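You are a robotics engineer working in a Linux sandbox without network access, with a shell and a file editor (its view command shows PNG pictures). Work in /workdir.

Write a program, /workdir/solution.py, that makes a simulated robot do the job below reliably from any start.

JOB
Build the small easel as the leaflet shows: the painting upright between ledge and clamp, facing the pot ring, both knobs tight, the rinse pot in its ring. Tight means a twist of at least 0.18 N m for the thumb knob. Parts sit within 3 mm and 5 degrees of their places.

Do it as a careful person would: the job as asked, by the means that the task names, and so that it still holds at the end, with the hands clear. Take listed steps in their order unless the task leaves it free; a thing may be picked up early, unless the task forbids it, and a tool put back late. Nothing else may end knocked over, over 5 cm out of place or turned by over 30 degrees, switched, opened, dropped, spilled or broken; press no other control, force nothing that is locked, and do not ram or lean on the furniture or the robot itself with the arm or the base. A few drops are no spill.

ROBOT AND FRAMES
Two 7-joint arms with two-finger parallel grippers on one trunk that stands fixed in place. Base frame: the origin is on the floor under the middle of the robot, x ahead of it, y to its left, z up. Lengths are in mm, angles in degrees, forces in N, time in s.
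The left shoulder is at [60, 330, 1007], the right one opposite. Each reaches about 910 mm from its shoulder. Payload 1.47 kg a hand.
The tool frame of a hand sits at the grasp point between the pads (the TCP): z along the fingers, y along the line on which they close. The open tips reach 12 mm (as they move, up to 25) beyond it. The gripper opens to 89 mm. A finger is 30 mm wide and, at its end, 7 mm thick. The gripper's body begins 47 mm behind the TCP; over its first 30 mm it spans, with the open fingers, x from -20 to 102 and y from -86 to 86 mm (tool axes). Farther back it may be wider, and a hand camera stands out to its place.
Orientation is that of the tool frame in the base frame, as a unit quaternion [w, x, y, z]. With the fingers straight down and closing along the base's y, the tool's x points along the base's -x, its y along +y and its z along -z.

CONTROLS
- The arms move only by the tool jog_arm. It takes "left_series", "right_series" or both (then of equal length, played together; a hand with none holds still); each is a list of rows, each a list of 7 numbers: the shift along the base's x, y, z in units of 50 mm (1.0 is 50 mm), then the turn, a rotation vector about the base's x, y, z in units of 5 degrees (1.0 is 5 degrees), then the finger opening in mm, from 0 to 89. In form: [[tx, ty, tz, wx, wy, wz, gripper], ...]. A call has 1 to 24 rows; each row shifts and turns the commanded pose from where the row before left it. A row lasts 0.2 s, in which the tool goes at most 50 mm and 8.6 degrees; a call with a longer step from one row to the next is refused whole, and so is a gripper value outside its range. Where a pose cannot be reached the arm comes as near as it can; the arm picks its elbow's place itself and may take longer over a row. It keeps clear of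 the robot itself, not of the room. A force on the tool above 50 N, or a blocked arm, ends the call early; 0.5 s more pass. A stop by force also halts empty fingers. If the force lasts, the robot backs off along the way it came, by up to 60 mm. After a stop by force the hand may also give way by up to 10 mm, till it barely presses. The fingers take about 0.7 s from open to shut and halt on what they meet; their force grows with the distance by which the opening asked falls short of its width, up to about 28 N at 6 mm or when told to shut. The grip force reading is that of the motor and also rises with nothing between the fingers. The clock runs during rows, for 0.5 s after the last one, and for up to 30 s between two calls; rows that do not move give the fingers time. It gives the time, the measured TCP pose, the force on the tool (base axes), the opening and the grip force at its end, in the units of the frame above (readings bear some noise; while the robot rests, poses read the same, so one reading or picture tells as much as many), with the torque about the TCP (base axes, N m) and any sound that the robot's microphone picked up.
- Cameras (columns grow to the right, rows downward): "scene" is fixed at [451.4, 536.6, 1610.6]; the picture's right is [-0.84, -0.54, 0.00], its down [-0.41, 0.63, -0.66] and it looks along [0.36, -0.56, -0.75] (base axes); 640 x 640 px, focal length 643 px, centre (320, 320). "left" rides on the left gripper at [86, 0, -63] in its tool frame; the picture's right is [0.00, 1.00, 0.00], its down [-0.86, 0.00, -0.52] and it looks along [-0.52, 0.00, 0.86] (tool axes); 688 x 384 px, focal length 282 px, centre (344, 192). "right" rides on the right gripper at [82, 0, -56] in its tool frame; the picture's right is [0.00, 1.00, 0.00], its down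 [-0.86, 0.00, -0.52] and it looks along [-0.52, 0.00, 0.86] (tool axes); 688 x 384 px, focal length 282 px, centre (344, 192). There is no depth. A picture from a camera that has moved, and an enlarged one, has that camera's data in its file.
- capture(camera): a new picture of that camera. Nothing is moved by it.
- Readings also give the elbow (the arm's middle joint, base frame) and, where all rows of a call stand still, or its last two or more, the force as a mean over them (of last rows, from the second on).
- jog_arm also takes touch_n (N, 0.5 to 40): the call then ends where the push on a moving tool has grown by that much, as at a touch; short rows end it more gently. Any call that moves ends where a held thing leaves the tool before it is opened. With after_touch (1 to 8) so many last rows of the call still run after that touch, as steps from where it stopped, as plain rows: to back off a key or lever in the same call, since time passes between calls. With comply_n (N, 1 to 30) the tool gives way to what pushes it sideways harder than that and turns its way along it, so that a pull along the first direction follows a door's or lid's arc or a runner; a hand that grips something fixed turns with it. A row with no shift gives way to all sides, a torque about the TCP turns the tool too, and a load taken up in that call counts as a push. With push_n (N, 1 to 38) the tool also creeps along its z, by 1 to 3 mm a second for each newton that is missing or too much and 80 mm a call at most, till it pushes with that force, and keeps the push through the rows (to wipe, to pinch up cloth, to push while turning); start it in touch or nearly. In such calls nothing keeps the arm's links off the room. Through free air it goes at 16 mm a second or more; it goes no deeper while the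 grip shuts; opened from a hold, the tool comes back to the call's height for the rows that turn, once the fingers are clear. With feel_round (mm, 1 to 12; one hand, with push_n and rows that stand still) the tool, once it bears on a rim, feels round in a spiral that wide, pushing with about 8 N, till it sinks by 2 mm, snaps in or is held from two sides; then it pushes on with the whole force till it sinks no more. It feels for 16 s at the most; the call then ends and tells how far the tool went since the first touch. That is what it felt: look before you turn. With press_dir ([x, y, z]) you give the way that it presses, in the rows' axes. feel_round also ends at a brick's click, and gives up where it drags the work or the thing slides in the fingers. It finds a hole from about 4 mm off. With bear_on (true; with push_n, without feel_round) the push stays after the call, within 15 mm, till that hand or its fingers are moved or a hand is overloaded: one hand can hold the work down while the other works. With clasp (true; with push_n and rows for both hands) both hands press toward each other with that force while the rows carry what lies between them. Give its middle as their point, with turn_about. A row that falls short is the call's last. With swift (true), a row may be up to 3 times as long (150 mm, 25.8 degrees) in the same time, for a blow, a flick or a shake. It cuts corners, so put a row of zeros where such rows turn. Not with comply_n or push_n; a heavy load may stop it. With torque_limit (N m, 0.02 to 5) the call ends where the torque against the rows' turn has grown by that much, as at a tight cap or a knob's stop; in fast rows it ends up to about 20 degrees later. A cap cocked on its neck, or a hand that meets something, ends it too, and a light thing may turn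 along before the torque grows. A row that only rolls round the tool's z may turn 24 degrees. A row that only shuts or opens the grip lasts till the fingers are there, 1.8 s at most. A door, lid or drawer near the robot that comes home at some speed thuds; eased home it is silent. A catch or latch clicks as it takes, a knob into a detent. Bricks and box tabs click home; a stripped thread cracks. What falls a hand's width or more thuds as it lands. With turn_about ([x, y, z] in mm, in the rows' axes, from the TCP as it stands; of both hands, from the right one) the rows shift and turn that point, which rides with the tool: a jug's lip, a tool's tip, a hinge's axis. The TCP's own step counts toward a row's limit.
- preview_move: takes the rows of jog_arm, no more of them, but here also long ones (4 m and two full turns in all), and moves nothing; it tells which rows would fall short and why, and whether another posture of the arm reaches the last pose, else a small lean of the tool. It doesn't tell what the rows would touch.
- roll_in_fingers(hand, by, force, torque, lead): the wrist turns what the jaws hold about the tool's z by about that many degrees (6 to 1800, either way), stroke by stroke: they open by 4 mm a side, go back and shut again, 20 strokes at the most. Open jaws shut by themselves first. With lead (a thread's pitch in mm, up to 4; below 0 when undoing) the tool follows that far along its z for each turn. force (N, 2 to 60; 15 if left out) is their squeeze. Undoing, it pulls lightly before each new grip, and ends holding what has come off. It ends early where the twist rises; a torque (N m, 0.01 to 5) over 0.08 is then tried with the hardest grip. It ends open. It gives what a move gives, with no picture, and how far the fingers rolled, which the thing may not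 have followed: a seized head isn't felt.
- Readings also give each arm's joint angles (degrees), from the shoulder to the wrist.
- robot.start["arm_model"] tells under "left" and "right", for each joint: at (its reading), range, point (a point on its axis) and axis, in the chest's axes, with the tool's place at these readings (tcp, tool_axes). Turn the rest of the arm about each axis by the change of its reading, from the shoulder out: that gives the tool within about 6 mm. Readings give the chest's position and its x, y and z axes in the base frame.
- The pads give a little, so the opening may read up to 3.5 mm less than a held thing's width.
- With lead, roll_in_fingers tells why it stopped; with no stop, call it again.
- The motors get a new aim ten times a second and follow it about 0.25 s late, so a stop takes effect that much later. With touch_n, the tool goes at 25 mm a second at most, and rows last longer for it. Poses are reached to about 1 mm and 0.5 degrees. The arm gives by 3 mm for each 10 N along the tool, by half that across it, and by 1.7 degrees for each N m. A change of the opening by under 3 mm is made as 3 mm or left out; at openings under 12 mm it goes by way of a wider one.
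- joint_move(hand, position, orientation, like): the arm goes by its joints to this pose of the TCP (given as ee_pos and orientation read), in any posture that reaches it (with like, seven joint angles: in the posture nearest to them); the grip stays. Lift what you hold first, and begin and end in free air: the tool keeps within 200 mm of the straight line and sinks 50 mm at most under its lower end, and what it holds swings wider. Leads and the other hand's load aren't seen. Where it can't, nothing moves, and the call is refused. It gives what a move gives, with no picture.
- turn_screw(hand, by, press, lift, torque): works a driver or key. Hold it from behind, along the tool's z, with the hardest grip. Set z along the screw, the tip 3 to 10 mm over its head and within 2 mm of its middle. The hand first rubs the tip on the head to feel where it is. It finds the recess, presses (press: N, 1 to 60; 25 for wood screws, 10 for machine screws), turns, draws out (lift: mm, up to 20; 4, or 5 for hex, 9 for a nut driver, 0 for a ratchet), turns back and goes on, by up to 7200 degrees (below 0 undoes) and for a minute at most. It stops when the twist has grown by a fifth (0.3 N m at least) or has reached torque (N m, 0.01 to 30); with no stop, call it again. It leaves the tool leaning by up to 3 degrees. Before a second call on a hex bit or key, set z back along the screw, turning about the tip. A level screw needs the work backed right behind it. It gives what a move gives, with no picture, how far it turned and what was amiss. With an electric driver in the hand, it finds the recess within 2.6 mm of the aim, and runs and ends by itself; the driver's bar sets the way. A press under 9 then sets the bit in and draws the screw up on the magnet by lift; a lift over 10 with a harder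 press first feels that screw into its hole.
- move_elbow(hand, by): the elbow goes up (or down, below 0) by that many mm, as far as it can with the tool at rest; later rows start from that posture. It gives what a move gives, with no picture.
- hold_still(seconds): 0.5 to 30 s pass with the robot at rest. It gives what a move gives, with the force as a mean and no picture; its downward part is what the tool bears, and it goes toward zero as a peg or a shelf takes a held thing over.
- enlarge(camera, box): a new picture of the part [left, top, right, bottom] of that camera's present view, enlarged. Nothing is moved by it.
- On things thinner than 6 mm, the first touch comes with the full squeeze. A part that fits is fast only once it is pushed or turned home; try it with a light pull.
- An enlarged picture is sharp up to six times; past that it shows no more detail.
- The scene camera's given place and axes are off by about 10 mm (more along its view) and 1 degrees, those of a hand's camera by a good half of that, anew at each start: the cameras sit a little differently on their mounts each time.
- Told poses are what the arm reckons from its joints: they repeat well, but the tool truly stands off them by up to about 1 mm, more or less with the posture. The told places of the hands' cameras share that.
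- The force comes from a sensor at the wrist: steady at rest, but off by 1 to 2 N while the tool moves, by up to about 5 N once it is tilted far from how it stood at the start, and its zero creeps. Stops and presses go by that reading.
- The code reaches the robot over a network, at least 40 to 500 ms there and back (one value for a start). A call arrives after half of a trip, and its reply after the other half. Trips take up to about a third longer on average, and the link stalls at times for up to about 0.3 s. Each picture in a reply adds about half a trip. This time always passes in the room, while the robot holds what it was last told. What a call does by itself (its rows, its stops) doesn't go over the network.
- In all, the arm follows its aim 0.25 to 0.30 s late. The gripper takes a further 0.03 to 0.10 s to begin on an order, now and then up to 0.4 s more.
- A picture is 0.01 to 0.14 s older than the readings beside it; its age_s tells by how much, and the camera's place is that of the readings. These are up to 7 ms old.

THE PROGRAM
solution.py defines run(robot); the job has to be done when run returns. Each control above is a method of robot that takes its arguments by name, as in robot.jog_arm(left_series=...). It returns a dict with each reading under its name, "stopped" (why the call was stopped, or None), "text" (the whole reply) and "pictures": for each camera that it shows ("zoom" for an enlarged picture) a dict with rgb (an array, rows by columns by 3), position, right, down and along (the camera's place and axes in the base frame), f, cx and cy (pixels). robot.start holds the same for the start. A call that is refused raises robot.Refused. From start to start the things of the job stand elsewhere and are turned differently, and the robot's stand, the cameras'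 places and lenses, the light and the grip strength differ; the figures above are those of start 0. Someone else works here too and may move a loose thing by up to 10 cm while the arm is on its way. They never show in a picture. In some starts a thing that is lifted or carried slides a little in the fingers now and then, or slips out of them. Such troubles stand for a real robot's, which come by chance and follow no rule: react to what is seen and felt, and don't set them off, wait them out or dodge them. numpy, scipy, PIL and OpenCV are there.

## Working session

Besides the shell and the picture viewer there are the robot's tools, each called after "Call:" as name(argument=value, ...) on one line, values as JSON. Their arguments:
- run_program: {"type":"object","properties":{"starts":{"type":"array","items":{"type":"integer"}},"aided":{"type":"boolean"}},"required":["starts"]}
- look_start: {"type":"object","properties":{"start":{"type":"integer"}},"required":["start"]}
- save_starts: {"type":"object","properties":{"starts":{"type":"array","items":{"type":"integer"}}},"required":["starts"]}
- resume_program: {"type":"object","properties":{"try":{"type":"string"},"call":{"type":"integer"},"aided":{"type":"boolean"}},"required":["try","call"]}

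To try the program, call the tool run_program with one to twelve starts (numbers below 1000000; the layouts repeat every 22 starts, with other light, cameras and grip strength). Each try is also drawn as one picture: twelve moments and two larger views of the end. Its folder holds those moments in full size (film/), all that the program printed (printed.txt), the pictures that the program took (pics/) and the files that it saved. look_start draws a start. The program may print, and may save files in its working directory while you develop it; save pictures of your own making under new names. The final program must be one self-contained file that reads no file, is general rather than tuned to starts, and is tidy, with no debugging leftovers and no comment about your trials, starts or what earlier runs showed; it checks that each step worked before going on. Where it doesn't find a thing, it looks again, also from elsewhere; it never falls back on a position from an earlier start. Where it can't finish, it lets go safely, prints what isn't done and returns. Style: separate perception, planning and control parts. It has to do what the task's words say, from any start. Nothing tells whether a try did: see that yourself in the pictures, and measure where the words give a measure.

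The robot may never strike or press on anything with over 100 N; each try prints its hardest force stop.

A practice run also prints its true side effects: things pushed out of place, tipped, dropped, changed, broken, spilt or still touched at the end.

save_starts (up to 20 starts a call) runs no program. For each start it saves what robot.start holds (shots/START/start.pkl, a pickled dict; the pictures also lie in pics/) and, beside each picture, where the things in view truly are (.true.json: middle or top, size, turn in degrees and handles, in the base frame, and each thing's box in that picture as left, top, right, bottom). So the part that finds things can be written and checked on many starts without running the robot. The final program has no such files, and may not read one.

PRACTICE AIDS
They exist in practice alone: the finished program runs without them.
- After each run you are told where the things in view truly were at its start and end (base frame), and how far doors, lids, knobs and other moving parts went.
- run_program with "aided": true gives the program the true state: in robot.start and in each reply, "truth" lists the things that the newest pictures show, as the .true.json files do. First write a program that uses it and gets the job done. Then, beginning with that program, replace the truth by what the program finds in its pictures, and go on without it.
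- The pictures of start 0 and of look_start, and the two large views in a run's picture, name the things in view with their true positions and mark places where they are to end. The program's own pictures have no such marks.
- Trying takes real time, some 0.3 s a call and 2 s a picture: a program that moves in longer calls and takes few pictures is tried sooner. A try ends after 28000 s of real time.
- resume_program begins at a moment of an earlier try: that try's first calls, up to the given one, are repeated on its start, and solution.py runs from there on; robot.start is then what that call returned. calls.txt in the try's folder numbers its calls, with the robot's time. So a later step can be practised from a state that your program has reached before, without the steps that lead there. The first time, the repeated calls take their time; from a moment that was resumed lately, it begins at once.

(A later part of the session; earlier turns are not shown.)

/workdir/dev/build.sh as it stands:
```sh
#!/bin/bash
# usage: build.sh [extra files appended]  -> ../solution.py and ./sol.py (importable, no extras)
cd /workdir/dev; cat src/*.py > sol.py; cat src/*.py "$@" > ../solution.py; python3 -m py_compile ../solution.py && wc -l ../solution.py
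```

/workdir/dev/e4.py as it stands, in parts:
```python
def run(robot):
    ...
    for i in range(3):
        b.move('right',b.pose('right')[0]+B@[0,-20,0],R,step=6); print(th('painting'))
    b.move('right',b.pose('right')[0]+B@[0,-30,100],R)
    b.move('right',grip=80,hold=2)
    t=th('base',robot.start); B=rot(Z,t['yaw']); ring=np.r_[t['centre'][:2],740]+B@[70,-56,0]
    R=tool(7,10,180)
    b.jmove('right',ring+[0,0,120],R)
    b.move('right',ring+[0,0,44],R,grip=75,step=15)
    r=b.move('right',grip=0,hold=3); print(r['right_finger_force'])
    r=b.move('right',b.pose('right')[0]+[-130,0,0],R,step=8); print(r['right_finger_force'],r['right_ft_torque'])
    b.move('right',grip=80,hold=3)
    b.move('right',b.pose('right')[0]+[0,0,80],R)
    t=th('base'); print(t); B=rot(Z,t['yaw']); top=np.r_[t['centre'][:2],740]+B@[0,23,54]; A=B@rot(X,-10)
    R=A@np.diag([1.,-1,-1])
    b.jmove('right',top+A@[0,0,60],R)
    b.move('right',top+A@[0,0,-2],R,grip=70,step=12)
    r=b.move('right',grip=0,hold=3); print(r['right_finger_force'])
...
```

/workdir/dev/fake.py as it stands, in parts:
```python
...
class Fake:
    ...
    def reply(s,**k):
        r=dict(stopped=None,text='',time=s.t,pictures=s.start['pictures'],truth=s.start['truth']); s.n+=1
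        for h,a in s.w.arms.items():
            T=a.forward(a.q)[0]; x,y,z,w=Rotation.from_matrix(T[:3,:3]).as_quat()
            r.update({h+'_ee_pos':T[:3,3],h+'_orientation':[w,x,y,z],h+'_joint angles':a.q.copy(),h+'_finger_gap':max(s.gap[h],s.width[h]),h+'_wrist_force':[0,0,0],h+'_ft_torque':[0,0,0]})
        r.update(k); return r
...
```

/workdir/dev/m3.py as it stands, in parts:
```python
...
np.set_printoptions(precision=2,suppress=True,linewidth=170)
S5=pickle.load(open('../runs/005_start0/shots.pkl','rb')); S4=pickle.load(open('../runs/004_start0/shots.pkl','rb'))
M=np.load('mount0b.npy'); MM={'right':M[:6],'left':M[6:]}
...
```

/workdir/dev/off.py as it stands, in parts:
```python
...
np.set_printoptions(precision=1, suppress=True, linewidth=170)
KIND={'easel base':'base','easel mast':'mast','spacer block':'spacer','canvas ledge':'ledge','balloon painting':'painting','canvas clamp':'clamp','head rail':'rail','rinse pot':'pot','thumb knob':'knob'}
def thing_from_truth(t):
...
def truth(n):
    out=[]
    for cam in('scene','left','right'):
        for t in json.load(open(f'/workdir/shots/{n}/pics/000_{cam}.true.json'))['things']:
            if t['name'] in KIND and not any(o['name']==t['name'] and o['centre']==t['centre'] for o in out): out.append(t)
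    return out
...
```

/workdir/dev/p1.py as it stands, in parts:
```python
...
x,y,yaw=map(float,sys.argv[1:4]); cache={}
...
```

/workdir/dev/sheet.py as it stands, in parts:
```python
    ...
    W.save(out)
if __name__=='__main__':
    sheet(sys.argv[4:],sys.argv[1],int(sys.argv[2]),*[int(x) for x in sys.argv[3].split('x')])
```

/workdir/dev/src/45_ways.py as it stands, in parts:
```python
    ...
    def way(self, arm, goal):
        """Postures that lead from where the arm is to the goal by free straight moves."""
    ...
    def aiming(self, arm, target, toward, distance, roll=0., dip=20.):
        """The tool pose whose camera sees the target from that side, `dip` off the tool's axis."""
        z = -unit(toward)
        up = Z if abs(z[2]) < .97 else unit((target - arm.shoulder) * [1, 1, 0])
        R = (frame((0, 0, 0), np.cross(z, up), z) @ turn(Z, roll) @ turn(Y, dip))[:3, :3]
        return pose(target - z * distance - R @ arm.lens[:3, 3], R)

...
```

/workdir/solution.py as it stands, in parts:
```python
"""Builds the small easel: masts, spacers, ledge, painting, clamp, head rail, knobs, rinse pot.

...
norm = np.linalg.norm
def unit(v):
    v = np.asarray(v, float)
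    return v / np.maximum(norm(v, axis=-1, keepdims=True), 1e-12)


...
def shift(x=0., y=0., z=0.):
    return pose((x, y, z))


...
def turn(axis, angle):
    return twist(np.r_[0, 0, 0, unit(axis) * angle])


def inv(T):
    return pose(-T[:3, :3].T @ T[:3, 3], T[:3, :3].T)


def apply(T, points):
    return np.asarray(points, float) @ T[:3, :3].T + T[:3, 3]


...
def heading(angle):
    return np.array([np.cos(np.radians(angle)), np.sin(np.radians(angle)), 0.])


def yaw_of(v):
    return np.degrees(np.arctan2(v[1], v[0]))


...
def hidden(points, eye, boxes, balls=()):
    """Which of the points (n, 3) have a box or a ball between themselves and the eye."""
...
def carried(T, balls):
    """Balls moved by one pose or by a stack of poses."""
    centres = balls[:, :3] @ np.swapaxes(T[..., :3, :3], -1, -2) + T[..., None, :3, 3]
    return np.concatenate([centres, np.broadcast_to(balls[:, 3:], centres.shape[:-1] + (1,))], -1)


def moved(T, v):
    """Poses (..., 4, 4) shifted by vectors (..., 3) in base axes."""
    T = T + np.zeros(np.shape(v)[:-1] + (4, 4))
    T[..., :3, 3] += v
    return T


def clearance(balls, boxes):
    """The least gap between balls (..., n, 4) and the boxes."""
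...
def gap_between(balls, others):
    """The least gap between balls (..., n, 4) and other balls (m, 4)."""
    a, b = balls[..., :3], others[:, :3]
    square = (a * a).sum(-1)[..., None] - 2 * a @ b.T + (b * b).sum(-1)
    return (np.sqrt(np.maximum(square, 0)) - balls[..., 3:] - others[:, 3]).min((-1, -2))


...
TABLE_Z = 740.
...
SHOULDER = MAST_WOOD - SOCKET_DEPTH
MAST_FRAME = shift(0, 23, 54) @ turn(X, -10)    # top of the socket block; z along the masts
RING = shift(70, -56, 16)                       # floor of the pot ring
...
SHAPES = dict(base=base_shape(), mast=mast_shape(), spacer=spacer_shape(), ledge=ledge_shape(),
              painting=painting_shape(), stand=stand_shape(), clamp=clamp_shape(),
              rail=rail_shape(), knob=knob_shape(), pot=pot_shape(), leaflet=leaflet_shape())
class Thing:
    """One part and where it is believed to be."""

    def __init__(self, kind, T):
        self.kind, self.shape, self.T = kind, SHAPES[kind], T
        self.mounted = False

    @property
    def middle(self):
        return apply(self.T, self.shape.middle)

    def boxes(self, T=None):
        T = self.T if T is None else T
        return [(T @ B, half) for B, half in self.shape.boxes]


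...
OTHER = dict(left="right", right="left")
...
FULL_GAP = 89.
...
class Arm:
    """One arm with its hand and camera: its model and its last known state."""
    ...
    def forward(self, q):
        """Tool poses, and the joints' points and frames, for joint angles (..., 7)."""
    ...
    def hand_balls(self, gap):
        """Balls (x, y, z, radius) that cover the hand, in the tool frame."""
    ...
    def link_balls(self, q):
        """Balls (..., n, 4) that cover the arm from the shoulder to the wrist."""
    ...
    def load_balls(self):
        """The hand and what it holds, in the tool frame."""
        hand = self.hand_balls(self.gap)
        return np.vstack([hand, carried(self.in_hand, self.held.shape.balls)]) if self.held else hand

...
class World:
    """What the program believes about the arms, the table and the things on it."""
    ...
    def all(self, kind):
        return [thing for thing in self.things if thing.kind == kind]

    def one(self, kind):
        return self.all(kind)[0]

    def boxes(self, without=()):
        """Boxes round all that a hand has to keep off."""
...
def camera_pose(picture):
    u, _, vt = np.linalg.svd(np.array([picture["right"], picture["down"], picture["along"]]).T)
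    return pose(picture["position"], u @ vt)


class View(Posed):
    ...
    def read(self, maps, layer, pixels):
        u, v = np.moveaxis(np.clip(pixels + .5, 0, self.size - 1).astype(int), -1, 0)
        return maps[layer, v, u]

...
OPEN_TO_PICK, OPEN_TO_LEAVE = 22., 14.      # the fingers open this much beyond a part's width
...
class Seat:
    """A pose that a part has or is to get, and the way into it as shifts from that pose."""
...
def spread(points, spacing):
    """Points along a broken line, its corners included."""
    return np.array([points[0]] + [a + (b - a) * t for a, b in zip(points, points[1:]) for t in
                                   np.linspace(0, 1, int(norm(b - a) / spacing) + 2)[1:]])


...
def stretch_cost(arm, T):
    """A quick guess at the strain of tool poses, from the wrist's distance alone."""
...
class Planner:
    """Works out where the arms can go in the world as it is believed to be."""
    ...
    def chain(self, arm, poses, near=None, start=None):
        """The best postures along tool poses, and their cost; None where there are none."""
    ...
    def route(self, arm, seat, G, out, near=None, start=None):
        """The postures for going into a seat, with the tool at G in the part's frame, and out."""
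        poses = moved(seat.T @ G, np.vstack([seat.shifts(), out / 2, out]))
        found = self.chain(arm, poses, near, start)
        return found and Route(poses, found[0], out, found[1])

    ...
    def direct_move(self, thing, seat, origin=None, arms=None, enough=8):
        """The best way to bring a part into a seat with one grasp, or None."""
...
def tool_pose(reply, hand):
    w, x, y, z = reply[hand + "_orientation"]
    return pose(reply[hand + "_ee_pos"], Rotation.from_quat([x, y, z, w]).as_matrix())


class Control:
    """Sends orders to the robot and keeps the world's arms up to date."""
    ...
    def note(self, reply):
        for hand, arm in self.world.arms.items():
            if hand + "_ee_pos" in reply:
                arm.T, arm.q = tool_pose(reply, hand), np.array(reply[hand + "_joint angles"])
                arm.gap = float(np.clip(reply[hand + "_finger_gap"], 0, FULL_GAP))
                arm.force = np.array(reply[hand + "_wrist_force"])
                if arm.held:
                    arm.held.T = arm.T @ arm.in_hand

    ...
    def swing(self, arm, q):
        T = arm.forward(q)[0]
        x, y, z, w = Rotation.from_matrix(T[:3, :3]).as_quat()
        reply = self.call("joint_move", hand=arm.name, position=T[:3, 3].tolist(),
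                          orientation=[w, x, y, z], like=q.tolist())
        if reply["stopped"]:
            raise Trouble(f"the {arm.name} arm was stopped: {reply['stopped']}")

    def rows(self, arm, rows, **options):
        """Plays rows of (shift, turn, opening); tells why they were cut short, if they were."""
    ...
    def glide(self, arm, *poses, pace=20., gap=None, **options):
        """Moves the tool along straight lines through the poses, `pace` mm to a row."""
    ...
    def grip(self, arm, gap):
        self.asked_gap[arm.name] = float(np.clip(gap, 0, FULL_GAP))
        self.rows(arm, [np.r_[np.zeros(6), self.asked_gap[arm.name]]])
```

View /workdir/start0/pics/000_scene.png

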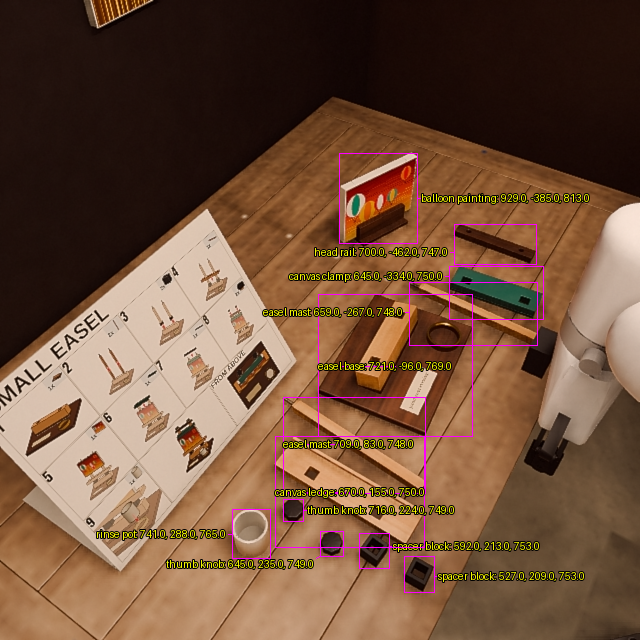

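```bash
cd /workdir/dev; export OMP_NUM_THREADS=1 OPENBLAS_NUM_THREADS=1; ./build.sh; python3 - <<'E'
from off import *
for n in range(20):
    t=truth(n); print(n,[(x['name'].split()[-1],x['centre'][:2],x['yaw']) for x in t if x['name'] in('easel base','balloon painting')], len(t))
print(truth(1)[0])
E
timeout 500 python3 p1.py 600 -70 25 1 2 3 4 5 6 7
```

```text
1314 ../solution.py
0 [('base', [721.0, -96.0], -83.0), ('painting', [929.0, -385.0], -110.0)] 12
1 [('base', [655.0, -98.0], -89.0), ('painting', [818.0, -434.0], -100.0)] 12
2 [('base', [684.0, -106.0], -78.0), ('painting', [837.0, -478.0], -125.0)] 12
3 [('base', [672.0, -122.0], -85.0), ('painting', [817.0, -425.0], -102.0)] 12
4 [('base', [655.0, -106.0], -85.0), ('painting', [897.0, -445.0], -71.0)] 12
5 [('base', [686.0, -101.0], -109.0), ('painting', [786.0, -478.0], -93.0)] 12
6 [('base', [662.0, -101.0], -87.0), ('painting', [809.0, -478.0], -69.0)] 12
7 [('base', [666.0, -99.0], -112.0), ('painting', [866.0, -421.0], -72.0)] 12
8 [('base', [707.0, -102.0], -74.0), ('painting', [928.0, -420.0], -54.0)] 12
9 [('base', [652.0, -95.0], -72.0), ('painting', [825.0, -412.0], -126.0)] 12
10 [('base', [660.0, -86.0], -92.0), ('painting', [830.0, -393.0], -61.0)] 12
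11 [('base', [729.0, -106.0], -74.0), ('painting', [907.0, -341.0], -129.0)] 12
12 [('base', [716.0, -80.0], -92.0), ('painting', [832.0, -435.0], -63.0)] 12
13 [('base', [650.0, -84.0], -81.0), ('painting', [866.0, -461.0], -59.0)] 12
14 [('base', [736.0, -107.0], -94.0), ('painting', [888.0, -336.0], -103.0)] 12
15 [('base', [653.0, -103.0], -91.0), ('painting', [830.0, -395.0], -63.0)] 12
16 [('base', [663.0, -87.0], -95.0), ('painting', [907.0, -328.0], -99.0)] 12
17 [('base', [697.0, -105.0], -83.0), ('painting', [890.0, -335.0], -101.0)] 12
18 [('base', [702.0, -93.0], -110.0), ('painting', [904.0, -321.0], -96.0)] 12
19 [('base', [676.0, -116.0], -99.0), ('painting', [796.0, -482.0], -83.0)] 12
{'name': 'easel base', 'centre': [655.0, -98.0, 769.0], 'size': [240.0, 185.0, 58.0], 'yaw': -89.0, 'tilt': 0, 'foot_top_z': [740.0, 798.0], 'box': [292, 307, 463, 443]}
1 mast:l2.3 mast:r2.0 spacer:l1.8 spacer:l1.9 ledge:l6.0 painting:--(l0.1) clamp:r1.3 rail:r1.8 knob:l1.6 knob:--(l0.0) pot:r4.9 5
2 mast:l2.4 mast:r2.1 spacer:l1.8 spacer:r1.8 ledge:l6.0 painting:--(l0.1) clamp:r1.3 rail:r1.8 knob:l1.5 knob:l1.4 pot:--(r0.1) 6
3 mast:r2.8 mast:r6.6 spacer:l1.8 spacer:r1.8 ledge:l6.0 painting:--(l0.1) clamp:r1.3 rail:r1.8 knob:l1.5 knob:l1.4 pot:--(r0.1) 5
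4 mast:r2.3 mast:--(r0.1) spacer:l1.8 spacer:r1.8 ledge:l6.0 painting:--(l0.1) clamp:r1.3 rail:r1.8 knob:l1.5 knob:l3.4 pot:r4.1 7
5 mast:r2.2 mast:l3.7 spacer:l1.8 spacer:r1.9 ledge:l6.0 painting:--(l0.1) clamp:r1.3 rail:r1.8 knob:l1.5 knob:l1.4 pot:--(r0.1) 6
6 mast:r2.2 mast:l5.9 spacer:l1.8 spacer:r1.7 ledge:l6.0 painting:r6.5 clamp:r1.3 rail:r1.8 knob:l1.6 knob:l4.9 pot:--(r0.1) 6
7 mast:r2.2 mast:r3.1 spacer:l1.8 spacer:l1.9 ledge:l6.0 painting:--(l0.1) clamp:r1.3 rail:r1.8 knob:l1.6 knob:l1.4 pot:--(r0.1) 6
```

```bash
cd /workdir/dev; cat s1.py; cat v3.py; ls ../runs; ls ../runs/009_start4
```

```text
import pickle
def run(robot):
    c=Control(robot); w=c.world; P=c.planner; shots=[]
    w.things.append(Thing('base',shift(700,-100,TABLE_Z)))
    class K:  # keep-out while nothing is known
        def boxes(s): return [box((480,-600,740),(1100,600,800)),box((780,-600,740),(1100,600,900)),box((830,-100,740),(1200,600,1020))]
    w.things.append(K())
    def snap(cam,r=None):
        r=r or c.call('capture',camera=cam)
        shots.append(dict(cam=cam,pic=r['pictures'][cam],truth=r.get('truth'),q={h:a.q for h,a in w.arms.items()},T={h:a.T for h,a in w.arms.items()},gap={h:a.gap for h,a in w.arms.items()}))
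    for cam in('scene','left','right'): snap(cam,robot.start)
    L,R=w.arms['left'],w.arms['right']
    c.asked_gap=dict(left=0.,right=0.)
    c.call('jog_arm',left_series=[[0]*7]*2,right_series=[[0]*7]*2)
    def look(arm,target,toward,d,roll=0,dip=20,pic=True):
        T=P.aiming(arm,np.array(target,float),np.array(toward,float),d,roll,dip); f=P.posture_at(arm,T)
        if not f: print('no posture',arm.name,target,toward); return
        try: c.go(arm,f[0])
        except Trouble as e: print(e); return
        if pic: snap(arm.name)
    def rest(arm): look(arm,[650,np.sign(arm.shoulder[1])*330,760],[-.35,np.sign(arm.shoulder[1])*.3,1],380,dip=10,pic=False)
    base=[690,-100,760]
    look(R,[720,-300,740],[-.6,-.5,1],470,dip=15)
    look(L,[720,220,740],[-.45,0,1],420,dip=20); look(L,base,[-.3,.8,1],300,roll=25); look(L,base,[-.6,0,1],300,roll=-45)
    look(L,[720,120,740],[-.6,.7,1],470,dip=15)
    look(R,base,[-.6,0,1],300,roll=45); look(R,base,[-.3,-.8,1],300,roll=-25); look(R,[740,-340,740],[-.4,0,1],430,dip=18)
    snap('scene')
    pickle.dump(dict(shots=shots,start={k:v for k,v in robot.start.items() if k!='pictures'}),open('survey.pkl','wb'))
# detection of the base in single uncalibrated views
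from off import *
import sys
for path in sorted(glob.glob('/workdir/runs/00[89]_start*/survey.pkl'))[int(sys.argv[1])::2]:
    n=int(path.split('start')[1].split('/')[0]); w,shots=load_survey(path); B=world_of(n).one('base'); out=[]; t0=time.time()
    for x in shots:
        v=view_of(w,x); v.table_colour=v.measure_table()
        if v.table_colour is None: out.append(x['cam'][0]+':-'); continue
        f=finds([v],'base',grid((540,-300),(860,120),12),most=2)
        d=apart(f[0].thing.T,B.T); out.append(f"{x['cam'][0]}:{f[0].score:.2f}/{f[1].score if len(f)>1 else 0:.2f}({d[0]:.0f},{d[1]:.0f})")
    print(n,*out,round(time.time()-t0))
002_start0
003_start3
004_start0
005_start0
006_start0
007_start0
007_start16
007_start18
008_start0
008_start1
008_start2
008_start3
009_start10
009_start11
009_start12
009_start13
009_start14
009_start15
009_start4
009_start5
009_start6
009_start7
009_start8
009_start9
calls.txt
film
film.png
pics
printed.txt
solution.py
survey.pkl
```

```bash
cd /workdir/dev; cat >> src/45_ways.py <<'E'

    def route_balls(self, arm, route, gap=FULL_GAP):
        """Balls that cover an arm all along a route."""
        balls = np.concatenate([arm.link_balls(route.postures),
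                                carried(route.poses, arm.hand_balls(gap))], 1).reshape(-1, 4)
        return balls[balls[:, 3] > 7]

    def lookout(self, arm, target, worth, distances=(300,), avoid=None, elevations=(20, 35, 50, 70)):
        """The best posture from which the arm's camera sees the target.

        `worth` rates a camera pose; the arm keeps off the balls `avoid`.
        """
        poses = np.array([self.aiming(arm, target, heading(azimuth) + Z * np.tan(np.radians(elevation)),
                                      distance, roll, dip)
                          for azimuth in range(0, 360, 20) for elevation in elevations
                          for distance in distances
                          for roll, dip in ((0, 25), (-50, 25), (50, 25), (0, 10))])
        cost, hand = stretch_cost(arm, poses), arm.load_balls()
        poses, cost = poses[cost < 2], cost[cost < 2]
        balls = carried(poses, hand[hand[:, 3] > 7])
        free = clearance(balls, self.world.boxes()) > 40
        if avoid is not None:
            free &= gap_between(balls, avoid) > 45
        rated = sorted(((c / 2 - worth(T @ arm.lens), k) for k, (T, c) in enumerate(zip(poses, cost))
                        if free[k]))
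        best = (np.inf, None)
        for guess, k in rated[:60]:
            if guess > best[0] - .2:
                break
            found = self.chain(arm, [poses[k]], near=arm.q)
            if found and guess + found[1] / 2 < best[0]:
                links = arm.link_balls(found[0][0])
                if avoid is None or gap_between(links, avoid) > 35:
                    best = (guess + found[1] / 2, found[0][0])
        return best[1]
E
cat > h0.py <<'E'


# ---------------- dev harness (truth based) ----------------
import pickle, os, time, traceback
np.set_printoptions(precision=1, suppress=True, linewidth=170)
KIND={'easel base':'base','easel mast':'mast','spacer block':'spacer','canvas ledge':'ledge','balloon painting':'painting','canvas clamp':'clamp','head rail':'rail','rinse pot':'pot','thumb knob':'knob'}
def thing_from_truth(t):
    k=KIND[t['name']]; sh=SHAPES[k]; c=np.array(t['centre'],float)
    if k=='mast': T=shift(c[0],c[1],TABLE_Z)@turn(Z,t['yaw']+90)@sh.rests[0]
    else: T=shift(c[0],c[1],TABLE_Z+(8 if k=='painting' else 0))@turn(Z,t['yaw'])@sh.rests[0]
    return Thing(k,T)
def flat_truth(tr):
    if isinstance(tr,dict):
        if 'things' in tr: return tr['things']
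        return [t for v in tr.values() for t in flat_truth(v)]
    return list(tr or [])
REST=np.array([-10,-20,0,125,0,50,0.])
class Lab:
    def __init__(s,robot,state=None):
        s.log=open('log.txt','w'); s.shots=[]; s.n=0
        if state:
            s.n,w,gaps=pickle.load(open(state,'rb'))
            s.c=Control.__new__(Control); s.c.robot=robot; s.c.world=World({}); s.c.asked_gap=gaps
            for h,d in w['arms'].items():
                a=Arm.__new__(Arm); a.__dict__.update(d); s.c.world.arms[h]=a
            for k,T,m in w['things']:
                t=Thing(k,T); t.mounted=m; s.c.world.things.append(t)
            s.c.planner=Planner(s.c.world); s.c.note(robot.start)
        else: s.c=Control(robot)
        s.w=s.c.world; s.P=s.c.planner; inner=s.c.call
        def call(name,**k):
            r=inner(name,**k); s.n+=1; s.last=r
            print(s.n,name,{a:(b if not a.endswith('series') else (len(b),np.round(np.sum(b,0)*[50,50,50,5,5,5,1/len(b)],1).tolist())) for a,b in k.items() if a not in('like','orientation','position')},'t=%.1f'%r.get('time',-1),r['stopped'],file=s.log)
            if name not in('capture','enlarge','joint_move'):
                h=k.get('hand') or ('left' if 'left_series' in k else 'right')
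                print('    ',{a[len(h)+1:]:b for a,b in r.items() if a.startswith(h) and a[len(h)+1:] in('ee_pos','wrist_force','ft_torque','finger_gap','finger_force')},[l for l in r['text'].split('\n') if not l.startswith(('left_','right_','time','chest'))][:4],file=s.log)
            s.log.flush(); return r
        s.c.call=call
        if not state:
            seen=[]
            for t in flat_truth(robot.start['truth']):
                if t['name'] in KIND and (t['name'],t['centre']) not in seen: seen.append((t['name'],t['centre'])); s.w.things.append(thing_from_truth(t))
            p=s.w.one('painting'); s.w.things.append(Thing('stand',p.T@shift(z=-8)))
            s.w.things.append(Thing('leaflet',shift(900,170,TABLE_Z)@turn(Z,-90)))
            for cam in('scene','left','right'): s.snap(cam,robot.start,tag='start')
    def say(s,*a): print(*a); print('##',*a,file=s.log)
    def state(s):
        return dict(arms={h:{k:(v if k!='held' else None) for k,v in a.__dict__.items()} for h,a in s.w.arms.items()},things=[(t.kind,t.T.copy(),t.mounted) for t in s.w.things],held={h:(s.w.things.index(a.held) if a.held else None) for h,a in s.w.arms.items()})
    def save(s,name):
        pickle.dump((s.n,s.state(),dict(s.c.asked_gap)),open(f'state_{name}.pkl','wb')); s.say('state',name,'call',s.n,'t',s.last.get('time'))
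        pickle.dump(s.shots,open('shots.pkl','wb'))
    def snap(s,cam,r=None,tag='',box=None):
        if r is None: r=s.c.call('capture',camera=cam) if box is None else s.c.call('enlarge',camera=cam,box=box)
        pic=r['pictures'].get('zoom') if box else r['pictures'][cam]
        s.shots.append(dict(cam=cam,pic=pic,truth=r.get('truth'),state=s.state(),tag=tag,n=s.n)); return r
    def zoom(s,cam,p,size,tag=''):
        if cam=='scene': pic=s.shots[0]['pic'] if s.shots and s.shots[0]['cam']=='scene' else s.snap('scene')['pictures']['scene']; C=camera_pose(pic); f,W,H=pic['f'],640,640
        else: a=s.w.arms[cam]; C=a.T@a.lens; f,W,H=282,688,384
        l=apply(inv(C),p); u=l[:2]/l[2]*f+[W/2,H/2]; h=min(size*f/l[2],H-2)/2; w=h*W/H
        u=np.clip(u,[w,h],[W-w,H-h]); return s.snap(cam,tag=tag,box=[int(u[0]-w),int(u[1]-h),int(u[0]+w),int(u[1]+h)])
    def true(s,kind,near,r=None):
        ts=[t for t in flat_truth((r or s.last).get('truth')) if KIND.get(t['name'])==kind]
        return min(ts,key=lambda t:norm(np.array(t['centre'])-near),default=None)
    def rest(s,arm): s.c.go(arm,REST)
    def go(s,arm,q,avoid=None):
        o=s.w.arms[OTHER[arm.name]]
        b=np.vstack([arm.link_balls(q),carried(arm.forward(q)[0],arm.load_balls())]) if avoid is None else avoid
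        if gap_between(o.balls(),b)<30: s.rest(o)
        try: s.c.go(arm,q)
        except Trouble as e:
            s.say('go:',e); s.rest(o); s.c.go(arm,q)
    def pick(s,thing,m):
        a=m.arm; c=s.c
        s.go(a,m.pick.postures[0],s.P.route_balls(a,m.pick))
        c.grip(a,m.grasp.width+OPEN_TO_PICK); r=s.snap(a.name,tag='pick '+thing.kind)
        t=s.true(thing.kind,thing.middle)
        if t:
            new=thing_from_truth(t); d=norm(new.middle-thing.middle)
            if d>3: s.say('moved',thing.kind,d); thing.T=new.T; return False
        st=c.glide(a,thing.T@m.grasp.T,pace=12,touch_n=8)
        c.grip(a,0); a.held,a.in_hand=thing,inv(a.T)@thing.T
        s.say('pick',thing.kind,a.name,'gap %.1f'%a.gap,'tool z',m.pick.poses[0][:3,2].round(2),st)
        c.glide(a,m.pick.poses[-1],pace=10); return True
    def watch(s,m,target):
        a=m.arm; o=s.w.arms[OTHER[a.name]]; avoid=np.vstack([s.P.route_balls(a,m.place),s.P.route_balls(a,m.pick),a.balls()])
        k=len(spread(m.seat.way,45.))-1; T=m.place.poses[k]; hb=np.vstack([carried(T,a.hand_balls(m.grasp.width)),a.link_balls(m.place.postures[k])])
        pts=target+np.array(list(itertools.product((-25,0,25),repeat=3)))
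        def worth(C):
            v=unit(C[:3,3]-target); own=unit(apply(T@a.lens,(0,0,0))-target)
            return 4*(1-hidden(pts,C[:3,3],[],hb).mean())+1.5*norm(np.cross(v,own))-1.5*abs(v[2]-.45)
        q=s.P.lookout(o,target,worth,(280,350),avoid)
        if q is None: s.say('no lookout'); s.rest(o); return None
        s.c.go(o,q); return o
def seats(B):
    M=B@MAST_FRAME; a=M[:3,2]; top=SHOULDER+22+6
    def on(x,z,y=0,**k): return Seat(M@shift(x,y,z),[a*(top-z+20),a*(top-z)],**k)
    return dict(mast=[Seat(M@shift(x,0,-33),[a*70,a*41]) for x in(55,-55)],spacer=[on(55,0),on(-55,0)],ledge=[on(0,26)],painting=[Seat(M@shift(0,-18,40),[a*35-M[:3,1]*25,a*15])],
      clamp=[on(0,164)],rail=[on(0,206)],knob=[on(55,220,straight=True),on(-55,220,straight=True)],pot=[Seat(B@RING,[Z*45,Z*20])])
def place_base(L):
    c=L.c; base=L.w.one('base')
    while True:
        m=L.P.direct_move(base,Seat(shift(600,-70,TABLE_Z)@turn(Z,25)))
        if L.pick(base,m): break
    a=m.arm; L.go(a,m.place.postures[0]); goal=m.seat.T@inv(a.in_hand)
    c.glide(a,moved(goal,Z*8),pace=12); st=c.glide(a,moved(goal,-Z*4),touch_n=8,pace=4)
    c.grip(a,62); a.held=None; L.say('base put',base.T[:3,3],yaw_of(base.T[:,0]),st); c.glide(a,m.place.poses[-1])
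    L.snap('scene'); t=L.true('base',base.middle); L.say('true',t['centre'],t['yaw']); base.T=thing_from_truth(t).T; base.mounted=True
def bring(L,kind,k):
    c=L.c; seat=seats(L.w.one('base').T)[kind][k]
    while True:
        m,t=min([(L.P.direct_move(t,seat),t) for t in L.w.all(kind) if not t.mounted],key=lambda m:m[0].cost if m[0] else 1e9)
        if not m: L.say('no move',kind); return None,None
        if L.pick(t,m): break
    a=m.arm; entry=apply(m.seat.T,(0,0,0))+m.seat.way[-1] if kind not in('spacer','rail') else apply(seat.T,(0,0,0))+seat.way[-1]
    o=L.watch(m,entry)
    L.go(a,m.place.postures[0]); goal=m.seat.T@inv(a.in_hand)
    c.glide(a,*[moved(goal,v) for v in m.seat.way],pace=10)
    L.snap(a.name,tag='hover '+kind); L.zoom('scene',entry,330,'hover '+kind)
    if o: L.zoom(o.name,entry,260 if kind in('ledge','painting','clamp','rail') else 170,'hover '+kind)
    tt=L.true(kind,t.middle); L.say('hover',kind,'believed',t.middle,'true',tt and (tt['centre'],tt['yaw'],tt.get('tilt')))
    return m,t
def left_over(m,t): return apply(inv(m.seat.T),t.T[:3,3])
def leave(L,m,t):
    a=m.arm; c=L.c; c.grip(a,m.grasp.width+OPEN_TO_LEAVE); a.held=None; t.mounted=True
    c.glide(a,moved(a.T,m.place.out),pace=12)
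    o=L.w.arms[OTHER[a.name]]; L.snap(o.name,tag='after '+t.kind); tt=L.true(t.kind,t.middle); L.say('after',t.kind,'seat',apply(m.seat.T,t.shape.middle),'true',tt and (tt['centre'],tt['yaw'],tt.get('tilt')))
    t.T=m.seat.T
def lower(L,m,t,extra=6,touch=6):
    a=m.arm; up=unit(m.seat.way[-1]); st=L.c.glide(a,moved(m.seat.T@inv(a.in_hand),-up*extra),touch_n=touch,pace=20)
    L.say(' lowered',left_over(m,t),a.force,st); return st
def press(L,m,t,n,rows=8,**k):
    a=m.arm; up=unit(m.seat.way[-1]); st=L.c.rows(a,[np.r_[np.zeros(6),0]]*rows,push_n=n,press_dir=(-up).tolist(),**k)
    L.say(' pressed',n,left_over(m,t),a.force,st)
E
cat > x1.py <<'E'
def run(robot):
    L=Lab(robot)
    try:
        place_base(L); L.save('base')
        for k in(0,1):
            m,t=bring(L,'mast',k); lower(L,m,t)
            if left_over(m,t)[2]>25: press(L,m,t,12,feel_round=4)
            press(L,m,t,8); press(L,m,t,20); leave(L,m,t); L.save(f'mast{k}')
    except Exception: print(traceback.format_exc()[-900:]); L.save('end')
E
./build.sh h0.py x1.py; export OMP_NUM_THREADS=1 OPENBLAS_NUM_THREADS=1
cat > f1.py <<'E'
import sys,os,time; sys.path.insert(0,'/workdir/dev'); from fake import Fake
os.makedirs('/tmp/f',exist_ok=True); os.chdir('/tmp/f'); src=open('/workdir/solution.py').read(); g={'__name__':'s'}; exec(compile(src,'solution.py','exec'),g)
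Fake.enlarge=lambda s,camera,box: s.reply(pictures=dict(zoom=s.start['pictures'][camera]))
t=time.time(); f=Fake(int(sys.argv[1])); g['run'](f); print('sim',f.t,'real',time.time()-t)
E
python3 f1.py 6
```

```text
1491 ../solution.py
pick base right gap 0.0 tool z [-0.2  0.2 -0.9] None
base put [600. -70. 736.] 25.000000001232568 None
true [662.0, -101.0, 769.0] -87.0
state base call 13 t 21.372857419176288
pick mast left gap 0.0 tool z [ 0.1 -0.  -1. ] None
hover mast believed [ 711.9 -153.5  930.4] true ([656.0, -252.0, 748.0], -90.0, 90)
 lowered [-0.  0. -6.] [0 0 0] None
 pressed 8 [-0.  0. -6.] [0 0 0] None
 pressed 20 [-0.  0. -6.] [0 0 0] None
after mast seat [ 704.8 -153.8  890. ] true ([656.0, -252.0, 748.0], -90.0, 90)
state mast0 call 33 t 49.30250420671879
pick mast right gap 0.0 tool z [ 0.  0. -1.] None
hover mast believed [706.1 -43.6 930.4] true ([728.0, 61.0, 748.0], -94.0, 90)
 lowered [-0. -0. -6.] [0 0 0] None
 pressed 8 [-0. -0. -6.] [0 0 0] None
 pressed 20 [-0. -0. -6.] [0 0 0] None
after mast seat [699. -44. 890.] true ([728.0, 61.0, 748.0], -94.0, 90)
state mast1 call 53 t 79.47816611008633
sim 79.47816611008633 real 3.1446428298950195
```

Call:
run_program(starts=[6], aided=true)

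```text
start 6: the program ran to its end; ended at 102 s after 46 calls; force stops 0; side effects: mast is still touched; picture: runs/010_start6/film.png
truly, at the start (base frame, mm): easel base middle [662.0, -101.0, 769.0], turned -87.0 degrees; easel mast middle [728.0, 61.0, 748.0], turned -94.0 degrees; spacer block middle [629.0, 219.0, 753.0], turned -124.0 degrees; easel mast middle [656.0, -252.0, 748.0], turned -90.0 degrees; spacer block middle [542.0, 308.0, 753.0], turned -114.0 degrees; canvas ledge middle [749.0, 140.0, 750.0], turned -8.0 degrees; balloon painting middle [809.0, -478.0, 813.0], turned -69.0 degrees; canvas clamp middle [616.0, -357.0, 750.0], turned 8.0 degrees; head rail middle [624.0, -476.0, 747.0], turned 21.0 degrees; rinse pot middle [731.0, 279.0, 765.0], turned -74.0 degrees; thumb knob middle [562.0, 117.0, 749.0], turned -118.0 degrees; thumb knob middle [769.0, 214.0, 749.0], turned -87.0 degrees; canvas stand middle [809.0, -478.0, 760.0], turned -69.0 degrees
truly, at the end (base frame, mm): easel base middle [604.0, -73.0, 769.0], turned 22.0 degrees; easel mast middle [729.0, 61.0, 805.0], turned -94.0 degrees; spacer block middle [629.0, 219.0, 753.0], turned -124.0 degrees; easel mast middle [640.0, -14.0, 889.0], turned -68.0 degrees; spacer block middle [542.0, 308.0, 753.0], turned -114.0 degrees; canvas ledge middle [749.0, 140.0, 750.0], turned -8.0 degrees; balloon painting middle [809.0, -478.0, 813.0], turned -69.0 degrees; canvas clamp middle [616.0, -357.0, 750.0], turned 8.0 degrees; head rail middle [624.0, -476.0, 747.0], turned 21.0 degrees; rinse pot middle [731.0, 279.0, 765.0], turned -74.0 degrees; thumb knob middle [562.0, 117.0, 749.0], turned -118.0 degrees; thumb knob middle [769.0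, 214.0, 749.0], turned -87.0 degrees; leaflet middle [1103.0, 86.0, 873.0], turned -90.0 degrees; canvas stand middle [809.0, -478.0, 760.0], turned -69.0 degrees
pick base right gap 39.9 tool z [-0.2  0.2 -0.9] None
base put [599.2 -70.9 747.4] 25.20805198960189 stopped in row 4 (right hand): the force on the tool changed by as much as was asked; the commanded pose now lies on the row's line, as far along as the tool got
true [601.0, -71.0, 776.0] 25.0
state base call 13 t None
pick mast right gap 16.0 tool z [-0.1  0.  -1. ] None
hover mast believed [630.3  -6.  930.9] true ([633.0, -6.0, 929.0], -65.0, 10)
 lowered [ 0.7 -1.5 29.2] [-1.   0.4 -0.3] stopped in row 2 (right hand): the force on the tool changed by as much as was asked; the commanded pose now lies on the row's line, as far along as the tool got
 pressed 12 [ 5.6 -2.1 10.1] [-0.8 -0.1  1.8] stopped in row 8 (right hand): it sank and bears again, or is held from two sides; the commanded pose is now the measured one
 pressed 8 [ 6.2 -2.4  9.8] [-2.6 -1.1  7.6] None
 pressed 20 [11.9 -2.9  8.9] [-2.3 -0.2 19.5] None
after mast seat [634.  -11.6 890. ] true ([634.0, -17.0, 899.0], -66.0, 8)
state mast0 call 34 t None
pick mast left gap 16.0 tool z [ 0. -0. -1.] None
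go: joint_move refused: it found no way there; nothing moved

  File "solution.py", line 1488, in run
    m,t=bring(L,'mast',k); lower(L,m,t)
        ~~~~~^^^^^^^^^^^^
  File "solution.py", line 1465, in bring
    L.go(a,m.place.postures[0]); goal=m.seat.T@inv(a.in_hand)
    ~~~~^^^^^^^^^^^^^^^^^^^^^^^
  File "solution.py", line 1420, in go
    s.say('go:',e); s.rest(o); s.c.go(arm,q)
                               ~~~~~~^^^^^^^
  File "solution.py", line 1317, in go
    self.swing(arm, q)
    ~~~~~~~~~~^^^^^^^^
  File "solution.py", line 1322, in swing
    reply = self.call("joint_move", hand=arm.name, position=T[:3, 3].tolist(),
                      orientation=[w, x, y, z], like=q.tolist())
  File "solution.py", line 1381, in call
    r=inner(name,**k); s.n+=1; s.last=r
  File "solution.py", line 1309, in call
    raise Trouble(f"{name} refused: {refusal}") from None
<run_path>.Trouble: joint_move refused: it found no way there; nothing moved

state end call 44 t 97.6
```

```bash
cd /workdir/runs/010_start6; cut -c1-330 log.txt; ls pics
```

```text
1 joint_move {'hand': 'right'} t=6.4 None
2 jog_arm {'right_series': (1, [0.0, 0.0, 0.0, 0.0, 0.0, 0.0, 62.0])} t=7.6 None
     {'ee_pos': [684.7, -102.4, 847.7], 'wrist_force': [-0.2, 0.5, 0.0], 'ft_torque': [-0.09, -0.05, -0.03], 'finger_gap': 61.9, 'finger_force': 0.0} ["right joints allow a turn about the tool's z of: [80.0, -290.0]"]
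3 capture {'camera': 'right'} t=-1.0 None
4 jog_arm {'right_series': (5, [0.2, -0.2, -55.2, 0.1, -0.0, 0.1, 62.0]), 'touch_n': 8} t=11.0 None
     {'ee_pos': [684.8, -102.5, 792.9], 'wrist_force': [-0.3, 0.5, 0.1], 'ft_torque': [-0.1, -0.04, -0.02], 'finger_gap': 61.9, 'finger_force': 0.2} ["right joints allow a turn about the tool's z of: [90.0, -290.0]"]
5 jog_arm {'right_series': (1, [0.0, 0.0, 0.0, 0.0, 0.0, 0.0, 0.0])} t=12.8 None
     {'ee_pos': [685.1, -103.1, 792.5], 'wrist_force': [0.7, -1.8, -0.1], 'ft_torque': [-0.13, -0.14, -0.07], 'finger_gap': 39.9, 'finger_force': 22.2} ["right joints allow a turn about the tool's z of: [90.0, -290.0]"]
## pick base right gap 39.9 tool z [-0.2  0.2 -0.9] None
6 jog_arm {'right_series': (6, [-0.2, 0.5, 55.0, -0.3, -0.1, 0.1, 0.0])} t=15.1 None
     {'ee_pos': [684.9, -102.1, 847.8], 'wrist_force': [-0.5, 0.3, -6.1], 'ft_torque': [-0.07, -0.17, -0.04], 'finger_gap': 39.9, 'finger_force': 22.2} ["right joints allow a turn about the tool's z of: [80.0, -290.0]"]
7 joint_move {'hand': 'left'} t=19.0 None
8 joint_move {'hand': 'right'} t=21.7 None
9 jog_arm {'right_series': (4, [-0.0, -0.3, -46.7, -0.2, 0.0, 0.1, 0.0])} t=23.3 None
     {'ee_pos': [593.6, -48.3, 802.2], 'wrist_force': [0.4, -0.6, -3.6], 'ft_torque': [0.45, -0.09, -0.04], 'finger_gap': 39.9, 'finger_force': 21.8} ["right joints allow a turn about the tool's z of: [180.0, -200.0]"]
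10 jog_arm {'right_series': (4, [-0.3, 0.5, -13.7, -0.5, 0.6, -0.2, 0.0]), 'touch_n': 8} t=24.9 stopped in row 4 (right hand): the force on the tool changed by as much as was asked; the commanded pose now lies on the row's line, as far along as the tool got
     {'ee_pos': [593.2, -48.5, 800.3], 'wrist_force': [-0.5, -1.4, -3.4], 'ft_torque': [0.43, -0.04, 0.01], 'finger_gap': 39.9, 'finger_force': 22.2} ["right joints allow a turn about the tool's z of: [180.0, -200.0]", "stopped in row 4 (right hand): the force on the tool changed by as much as was asked; the commanded pose now l
11 jog_arm {'right_series': (1, [0.0, 0.0, 0.0, 0.0, 0.0, 0.0, 62.0])} t=26.3 None
     {'ee_pos': [592.8, -48.4, 799.8], 'wrist_force': [0.4, -0.3, 0.1], 'ft_torque': [0.05, 0.08, -0.01], 'finger_gap': 61.6, 'finger_force': 0.1} ["right joints allow a turn about the tool's z of: [180.0, -200.0]"]
## base put [599.2 -70.9 747.4] 25.20805198960189 stopped in row 4 (right hand): the force on the tool changed by as much as was asked; the commanded pose now lies on the row's line, as far along as the tool got
12 jog_arm {'right_series': (3, [0.1, 0.2, 47.7, 0.5, -0.6, -0.2, 62.0])} t=27.7 None
     {'ee_pos': [592.6, -47.8, 847.5], 'wrist_force': [0.5, -0.8, -0.5], 'ft_torque': [0.09, 0.12, -0.03], 'finger_gap': 61.6, 'finger_force': 0.0} ["right joints allow a turn about the tool's z of: [180.0, -200.0]"]
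13 capture {'camera': 'scene'} t=-1.0 None
## true [601.0, -71.0, 776.0] 25.0
## state base call 13 t None
14 joint_move {'hand': 'right'} t=30.4 None
15 joint_move {'hand': 'right'} t=31.5 None
16 jog_arm {'right_series': (1, [0.0, 0.0, 0.0, 0.0, 0.0, 0.0, 38.0])} t=32.7 None
     {'ee_pos': [658.3, -252.1, 824.1], 'wrist_force': [0.1, 0.1, 0.0], 'ft_torque': [-0.03, 0.02, -0.01], 'finger_gap': 37.6, 'finger_force': 0.1} ["right joints allow a turn about the tool's z of: [190.0, -200.0]"]
17 capture {'camera': 'right'} t=-1.0 None
18 jog_arm {'right_series': (5, [-0.1, 0.1, -55.3, 0.0, 0.0, 0.1, 38.0]), 'touch_n': 8} t=36.2 None
     {'ee_pos': [657.8, -252.2, 767.6], 'wrist_force': [0.0, 0.0, 0.2], 'ft_torque': [0.0, 0.0, 0.0], 'finger_gap': 37.6, 'finger_force': 0.0} ["right joints allow a turn about the tool's z of: [190.0, -210.0]"]
19 jog_arm {'right_series': (1, [0.0, 0.0, 0.0, 0.0, 0.0, 0.0, 0.0])} t=37.6 None
     {'ee_pos': [657.9, -252.2, 767.9], 'wrist_force': [0.0, -0.1, 0.0], 'ft_torque': [0.02, -0.05, -0.01], 'finger_gap': 16.0, 'finger_force': 21.8} ["right joints allow a turn about the tool's z of: [190.0, -210.0]"]
## pick mast right gap 16.0 tool z [-0.1  0.  -1. ] None
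20 jog_arm {'right_series': (6, [0.3, 0.2, 55.9, 0.0, 0.0, 0.1, 0.0])} t=39.7 None
     {'ee_pos': [658.1, -252.1, 823.6], 'wrist_force': [0.1, 0.0, -0.6], 'ft_torque': [0.0, 0.02, -0.01], 'finger_gap': 16.0, 'finger_force': 21.8} ["right joints allow a turn about the tool's z of: [190.0, -200.0]"]
21 joint_move {'hand': 'left'} t=42.5 None
22 joint_move {'hand': 'right'} t=45.2 None
23 joint_move {'hand': 'right'} t=47.3 None
24 jog_arm {'right_series': (4, [3.3, -5.1, -28.5, 0.1, -0.1, -0.0, 0.0])} t=48.9 None
     {'ee_pos': [612.2, -14.3, 932.9], 'wrist_force': [-1.7, -0.4, 0.6], 'ft_torque': [-0.08, 0.07, -0.05], 'finger_gap': 16.0, 'finger_force': 22.3} ["right joints allow a turn about the tool's z of: [300.0, -280.0]"]
25 capture {'camera': 'right'} t=-1.0 None
26 enlarge {'camera': 'scene', 'box': [312, 257, 498, 443]} t=-1.0 None
27 enlarge {'camera': 'left', 'box': [189, 75, 498, 247]} t=-1.0 None
## hover mast believed [630.3  -6.  930.9] true ([633.0, -6.0, 929.0], -65.0, 10)
28 jog_arm {'right_series': (3, [4.1, -6.5, -46.9, 0.2, -0.2, 0.0, 0.0]), 'touch_n': 6} t=52.0 stopped in row 2 (right hand): the force on the tool changed by as much as was asked; the commanded pose now lies on the row's line, as far along as the tool got
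     {'ee_pos': [614.5, -16.0, 920.8], 'wrist_force': [-1.0, 0.4, -0.3], 'ft_torque': [0.06, -0.06, -0.05], 'finger_gap': 16.0, 'finger_force': 21.3} ["right joints allow a turn about the tool's z of: [300.0, -280.0]", "stopped in row 2 (right hand): the force on the tool changed by as much as was asked; the commanded pose now l
##  lowered [ 0.7 -1.5 29.2] [-1.   0.4 -0.3] stopped in row 2 (right hand): the force on the tool changed by as much as was asked; the commanded pose now lies on the row's line, as far along as the tool got
29 jog_arm {'right_series': (8, [0.0, 0.0, 0.0, 0.0, 0.0, 0.0, 0.0]), 'push_n': 12, 'press_dir': [0.07338689100003824, -0.15737869562426265, -0.984807753012208], 'feel_round': 4} t=62.4 stopped in row 8 (right hand): it sank and bears again, or is held from two sides; the commanded pose is now the measured one
     {'ee_pos': [613.4, -24.3, 900.8], 'wrist_force': [-0.8, -0.1, 1.8], 'ft_torque': [0.0, -0.05, -0.06], 'finger_gap': 16.0, 'finger_force': 22.0} ["right joints allow a turn about the tool's z of: [290.0, -270.0]", 'the right tool went since the first touch: [-1.4, -7.7, -18.4]', 'stopped in row 8 (right hand): it sank and be
##  pressed 12 [ 5.6 -2.1 10.1] [-0.8 -0.1  1.8] stopped in row 8 (right hand): it sank and bears again, or is held from two sides; the commanded pose is now the measured one
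30 jog_arm {'right_series': (8, [0.0, 0.0, 0.0, 0.0, 0.0, 0.0, 0.0]), 'push_n': 8, 'press_dir': [0.07338689100003824, -0.15737869562426265, -0.984807753012208]} t=64.8 None
     {'ee_pos': [613.5, -24.8, 900.4], 'wrist_force': [-2.6, -1.1, 7.6], 'ft_torque': [-0.02, 0.03, -0.08], 'finger_gap': 16.0, 'finger_force': 21.7} ["right joints allow a turn about the tool's z of: [290.0, -270.0]"]
##  pressed 8 [ 6.2 -2.4  9.8] [-2.6 -1.1  7.6] None
31 jog_arm {'right_series': (8, [0.0, 0.0, 0.0, 0.0, 0.0, 0.0, 0.0]), 'push_n': 20, 'press_dir': [0.07338689100003824, -0.15737869562426265, -0.984807753012208]} t=67.2 None
     {'ee_pos': [615.9, -24.9, 898.8], 'wrist_force': [-2.3, -0.2, 19.5], 'ft_torque': [0.16, -0.26, -0.04], 'finger_gap': 16.0, 'finger_force': 21.9} ["right joints allow a turn about the tool's z of: [290.0, -270.0]"]
##  pressed 20 [11.9 -2.9  8.9] [-2.3 -0.2 19.5] None
32 jog_arm {'right_series': (1, [0.0, 0.0, 0.0, 0.0, 0.0, 0.0, 30.0])} t=68.9 None
     {'ee_pos': [616.7, -24.5, 898.2], 'wrist_force': [-0.6, -0.1, -0.1], 'ft_torque': [-0.02, -0.06, -0.05], 'finger_gap': 30.0, 'finger_force': 0.1} ["right joints allow a turn about the tool's z of: [290.0, -270.0]"]
33 jog_arm {'right_series': (5, [-54.5, -23.9, 7.7, 0.0, 0.0, 0.0, 30.0])} t=70.7 None
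     {'ee_pos': [560.5, -51.0, 892.6], 'wrist_force': [-0.5, 0.0, 0.1], 'ft_torque': [-0.02, -0.05, -0.05], 'finger_gap': 30.0, 'finger_force': 0.1} ["right joints allow a turn about the tool's z of: [290.0, -270.0]"]
34 capture {'camera': 'left'} t=-1.0 None
## after mast seat [634.  -11.6 890. ] true ([634.0, -17.0, 899.0], -66.0, 8)
## state mast0 call 34 t None
35 joint_move {'hand': 'left'} t=74.0 None
36 joint_move {'hand': 'left'} t=76.1 None
37 jog_arm {'left_series': (1, [0.0, 0.0, 0.0, 0.0, 0.0, 0.0, 38.0])} t=77.7 None
     {'ee_pos': [707.3, 62.4, 824.3], 'wrist_force': [-0.2, -0.3, 0.1], 'ft_torque': [0.04, -0.02, 0.01], 'finger_gap': 37.6, 'finger_force': 0.1} ["left joints allow a turn about the tool's z of: [210.0, -140.0]"]
38 capture {'camera': 'left'} t=-1.0 None
39 jog_arm {'left_series': (5, [0.2, 0.0, -55.3, -0.0, -0.1, 0.0, 38.0]), 'touch_n': 8} t=81.2 None
     {'ee_pos': [707.2, 63.0, 768.0], 'wrist_force': [0.0, -0.2, 0.2], 'ft_torque': [0.04, 0.01, 0.01], 'finger_gap': 37.6, 'finger_force': 0.0} ["left joints allow a turn about the tool's z of: [210.0, -140.0]"]
40 jog_arm {'left_series': (1, [0.0, 0.0, 0.0, 0.0, 0.0, 0.0, 0.0])} t=82.6 None
     {'ee_pos': [707.5, 61.9, 768.2], 'wrist_force': [-0.4, -1.6, 0.1], 'ft_torque': [0.01, 0.02, 0.04], 'finger_gap': 16.0, 'finger_force': 22.0} ["left joints allow a turn about the tool's z of: [210.0, -140.0]"]
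## pick mast left gap 16.0 tool z [ 0. -0. -1.] None
41 jog_arm {'left_series': (6, [0.0, 0.5, 55.8, -0.0, -0.1, -0.1, 0.0])} t=84.6 None
     {'ee_pos': [708.0, 63.3, 824.5], 'wrist_force': [0.0, -0.1, -3.7], 'ft_torque': [0.05, -0.13, -0.01], 'finger_gap': 16.0, 'finger_force': 21.7} ["left joints allow a turn about the tool's z of: [210.0, -140.0]"]
42 joint_move {'hand': 'right'} t=87.8 None
43 joint_move {'hand': 'right'} t=90.9 None
## go: joint_move refused: it found no way there; nothing moved
44 joint_move {'hand': 'right'} t=97.6 None
## state end call 44 t 97.6
000_left.json
000_left.png
000_right.json
000_right.png
000_scene.json
000_scene.png
004_right.json
004_right.png
017_scene.json
017_scene.png
021_right.json
021_right.png
032_right.json
032_right.png
033_zoom.json
033_zoom.png
034_zoom.json
034_zoom.png
044_left.json
044_left.png
049_left.json
049_left.png
```

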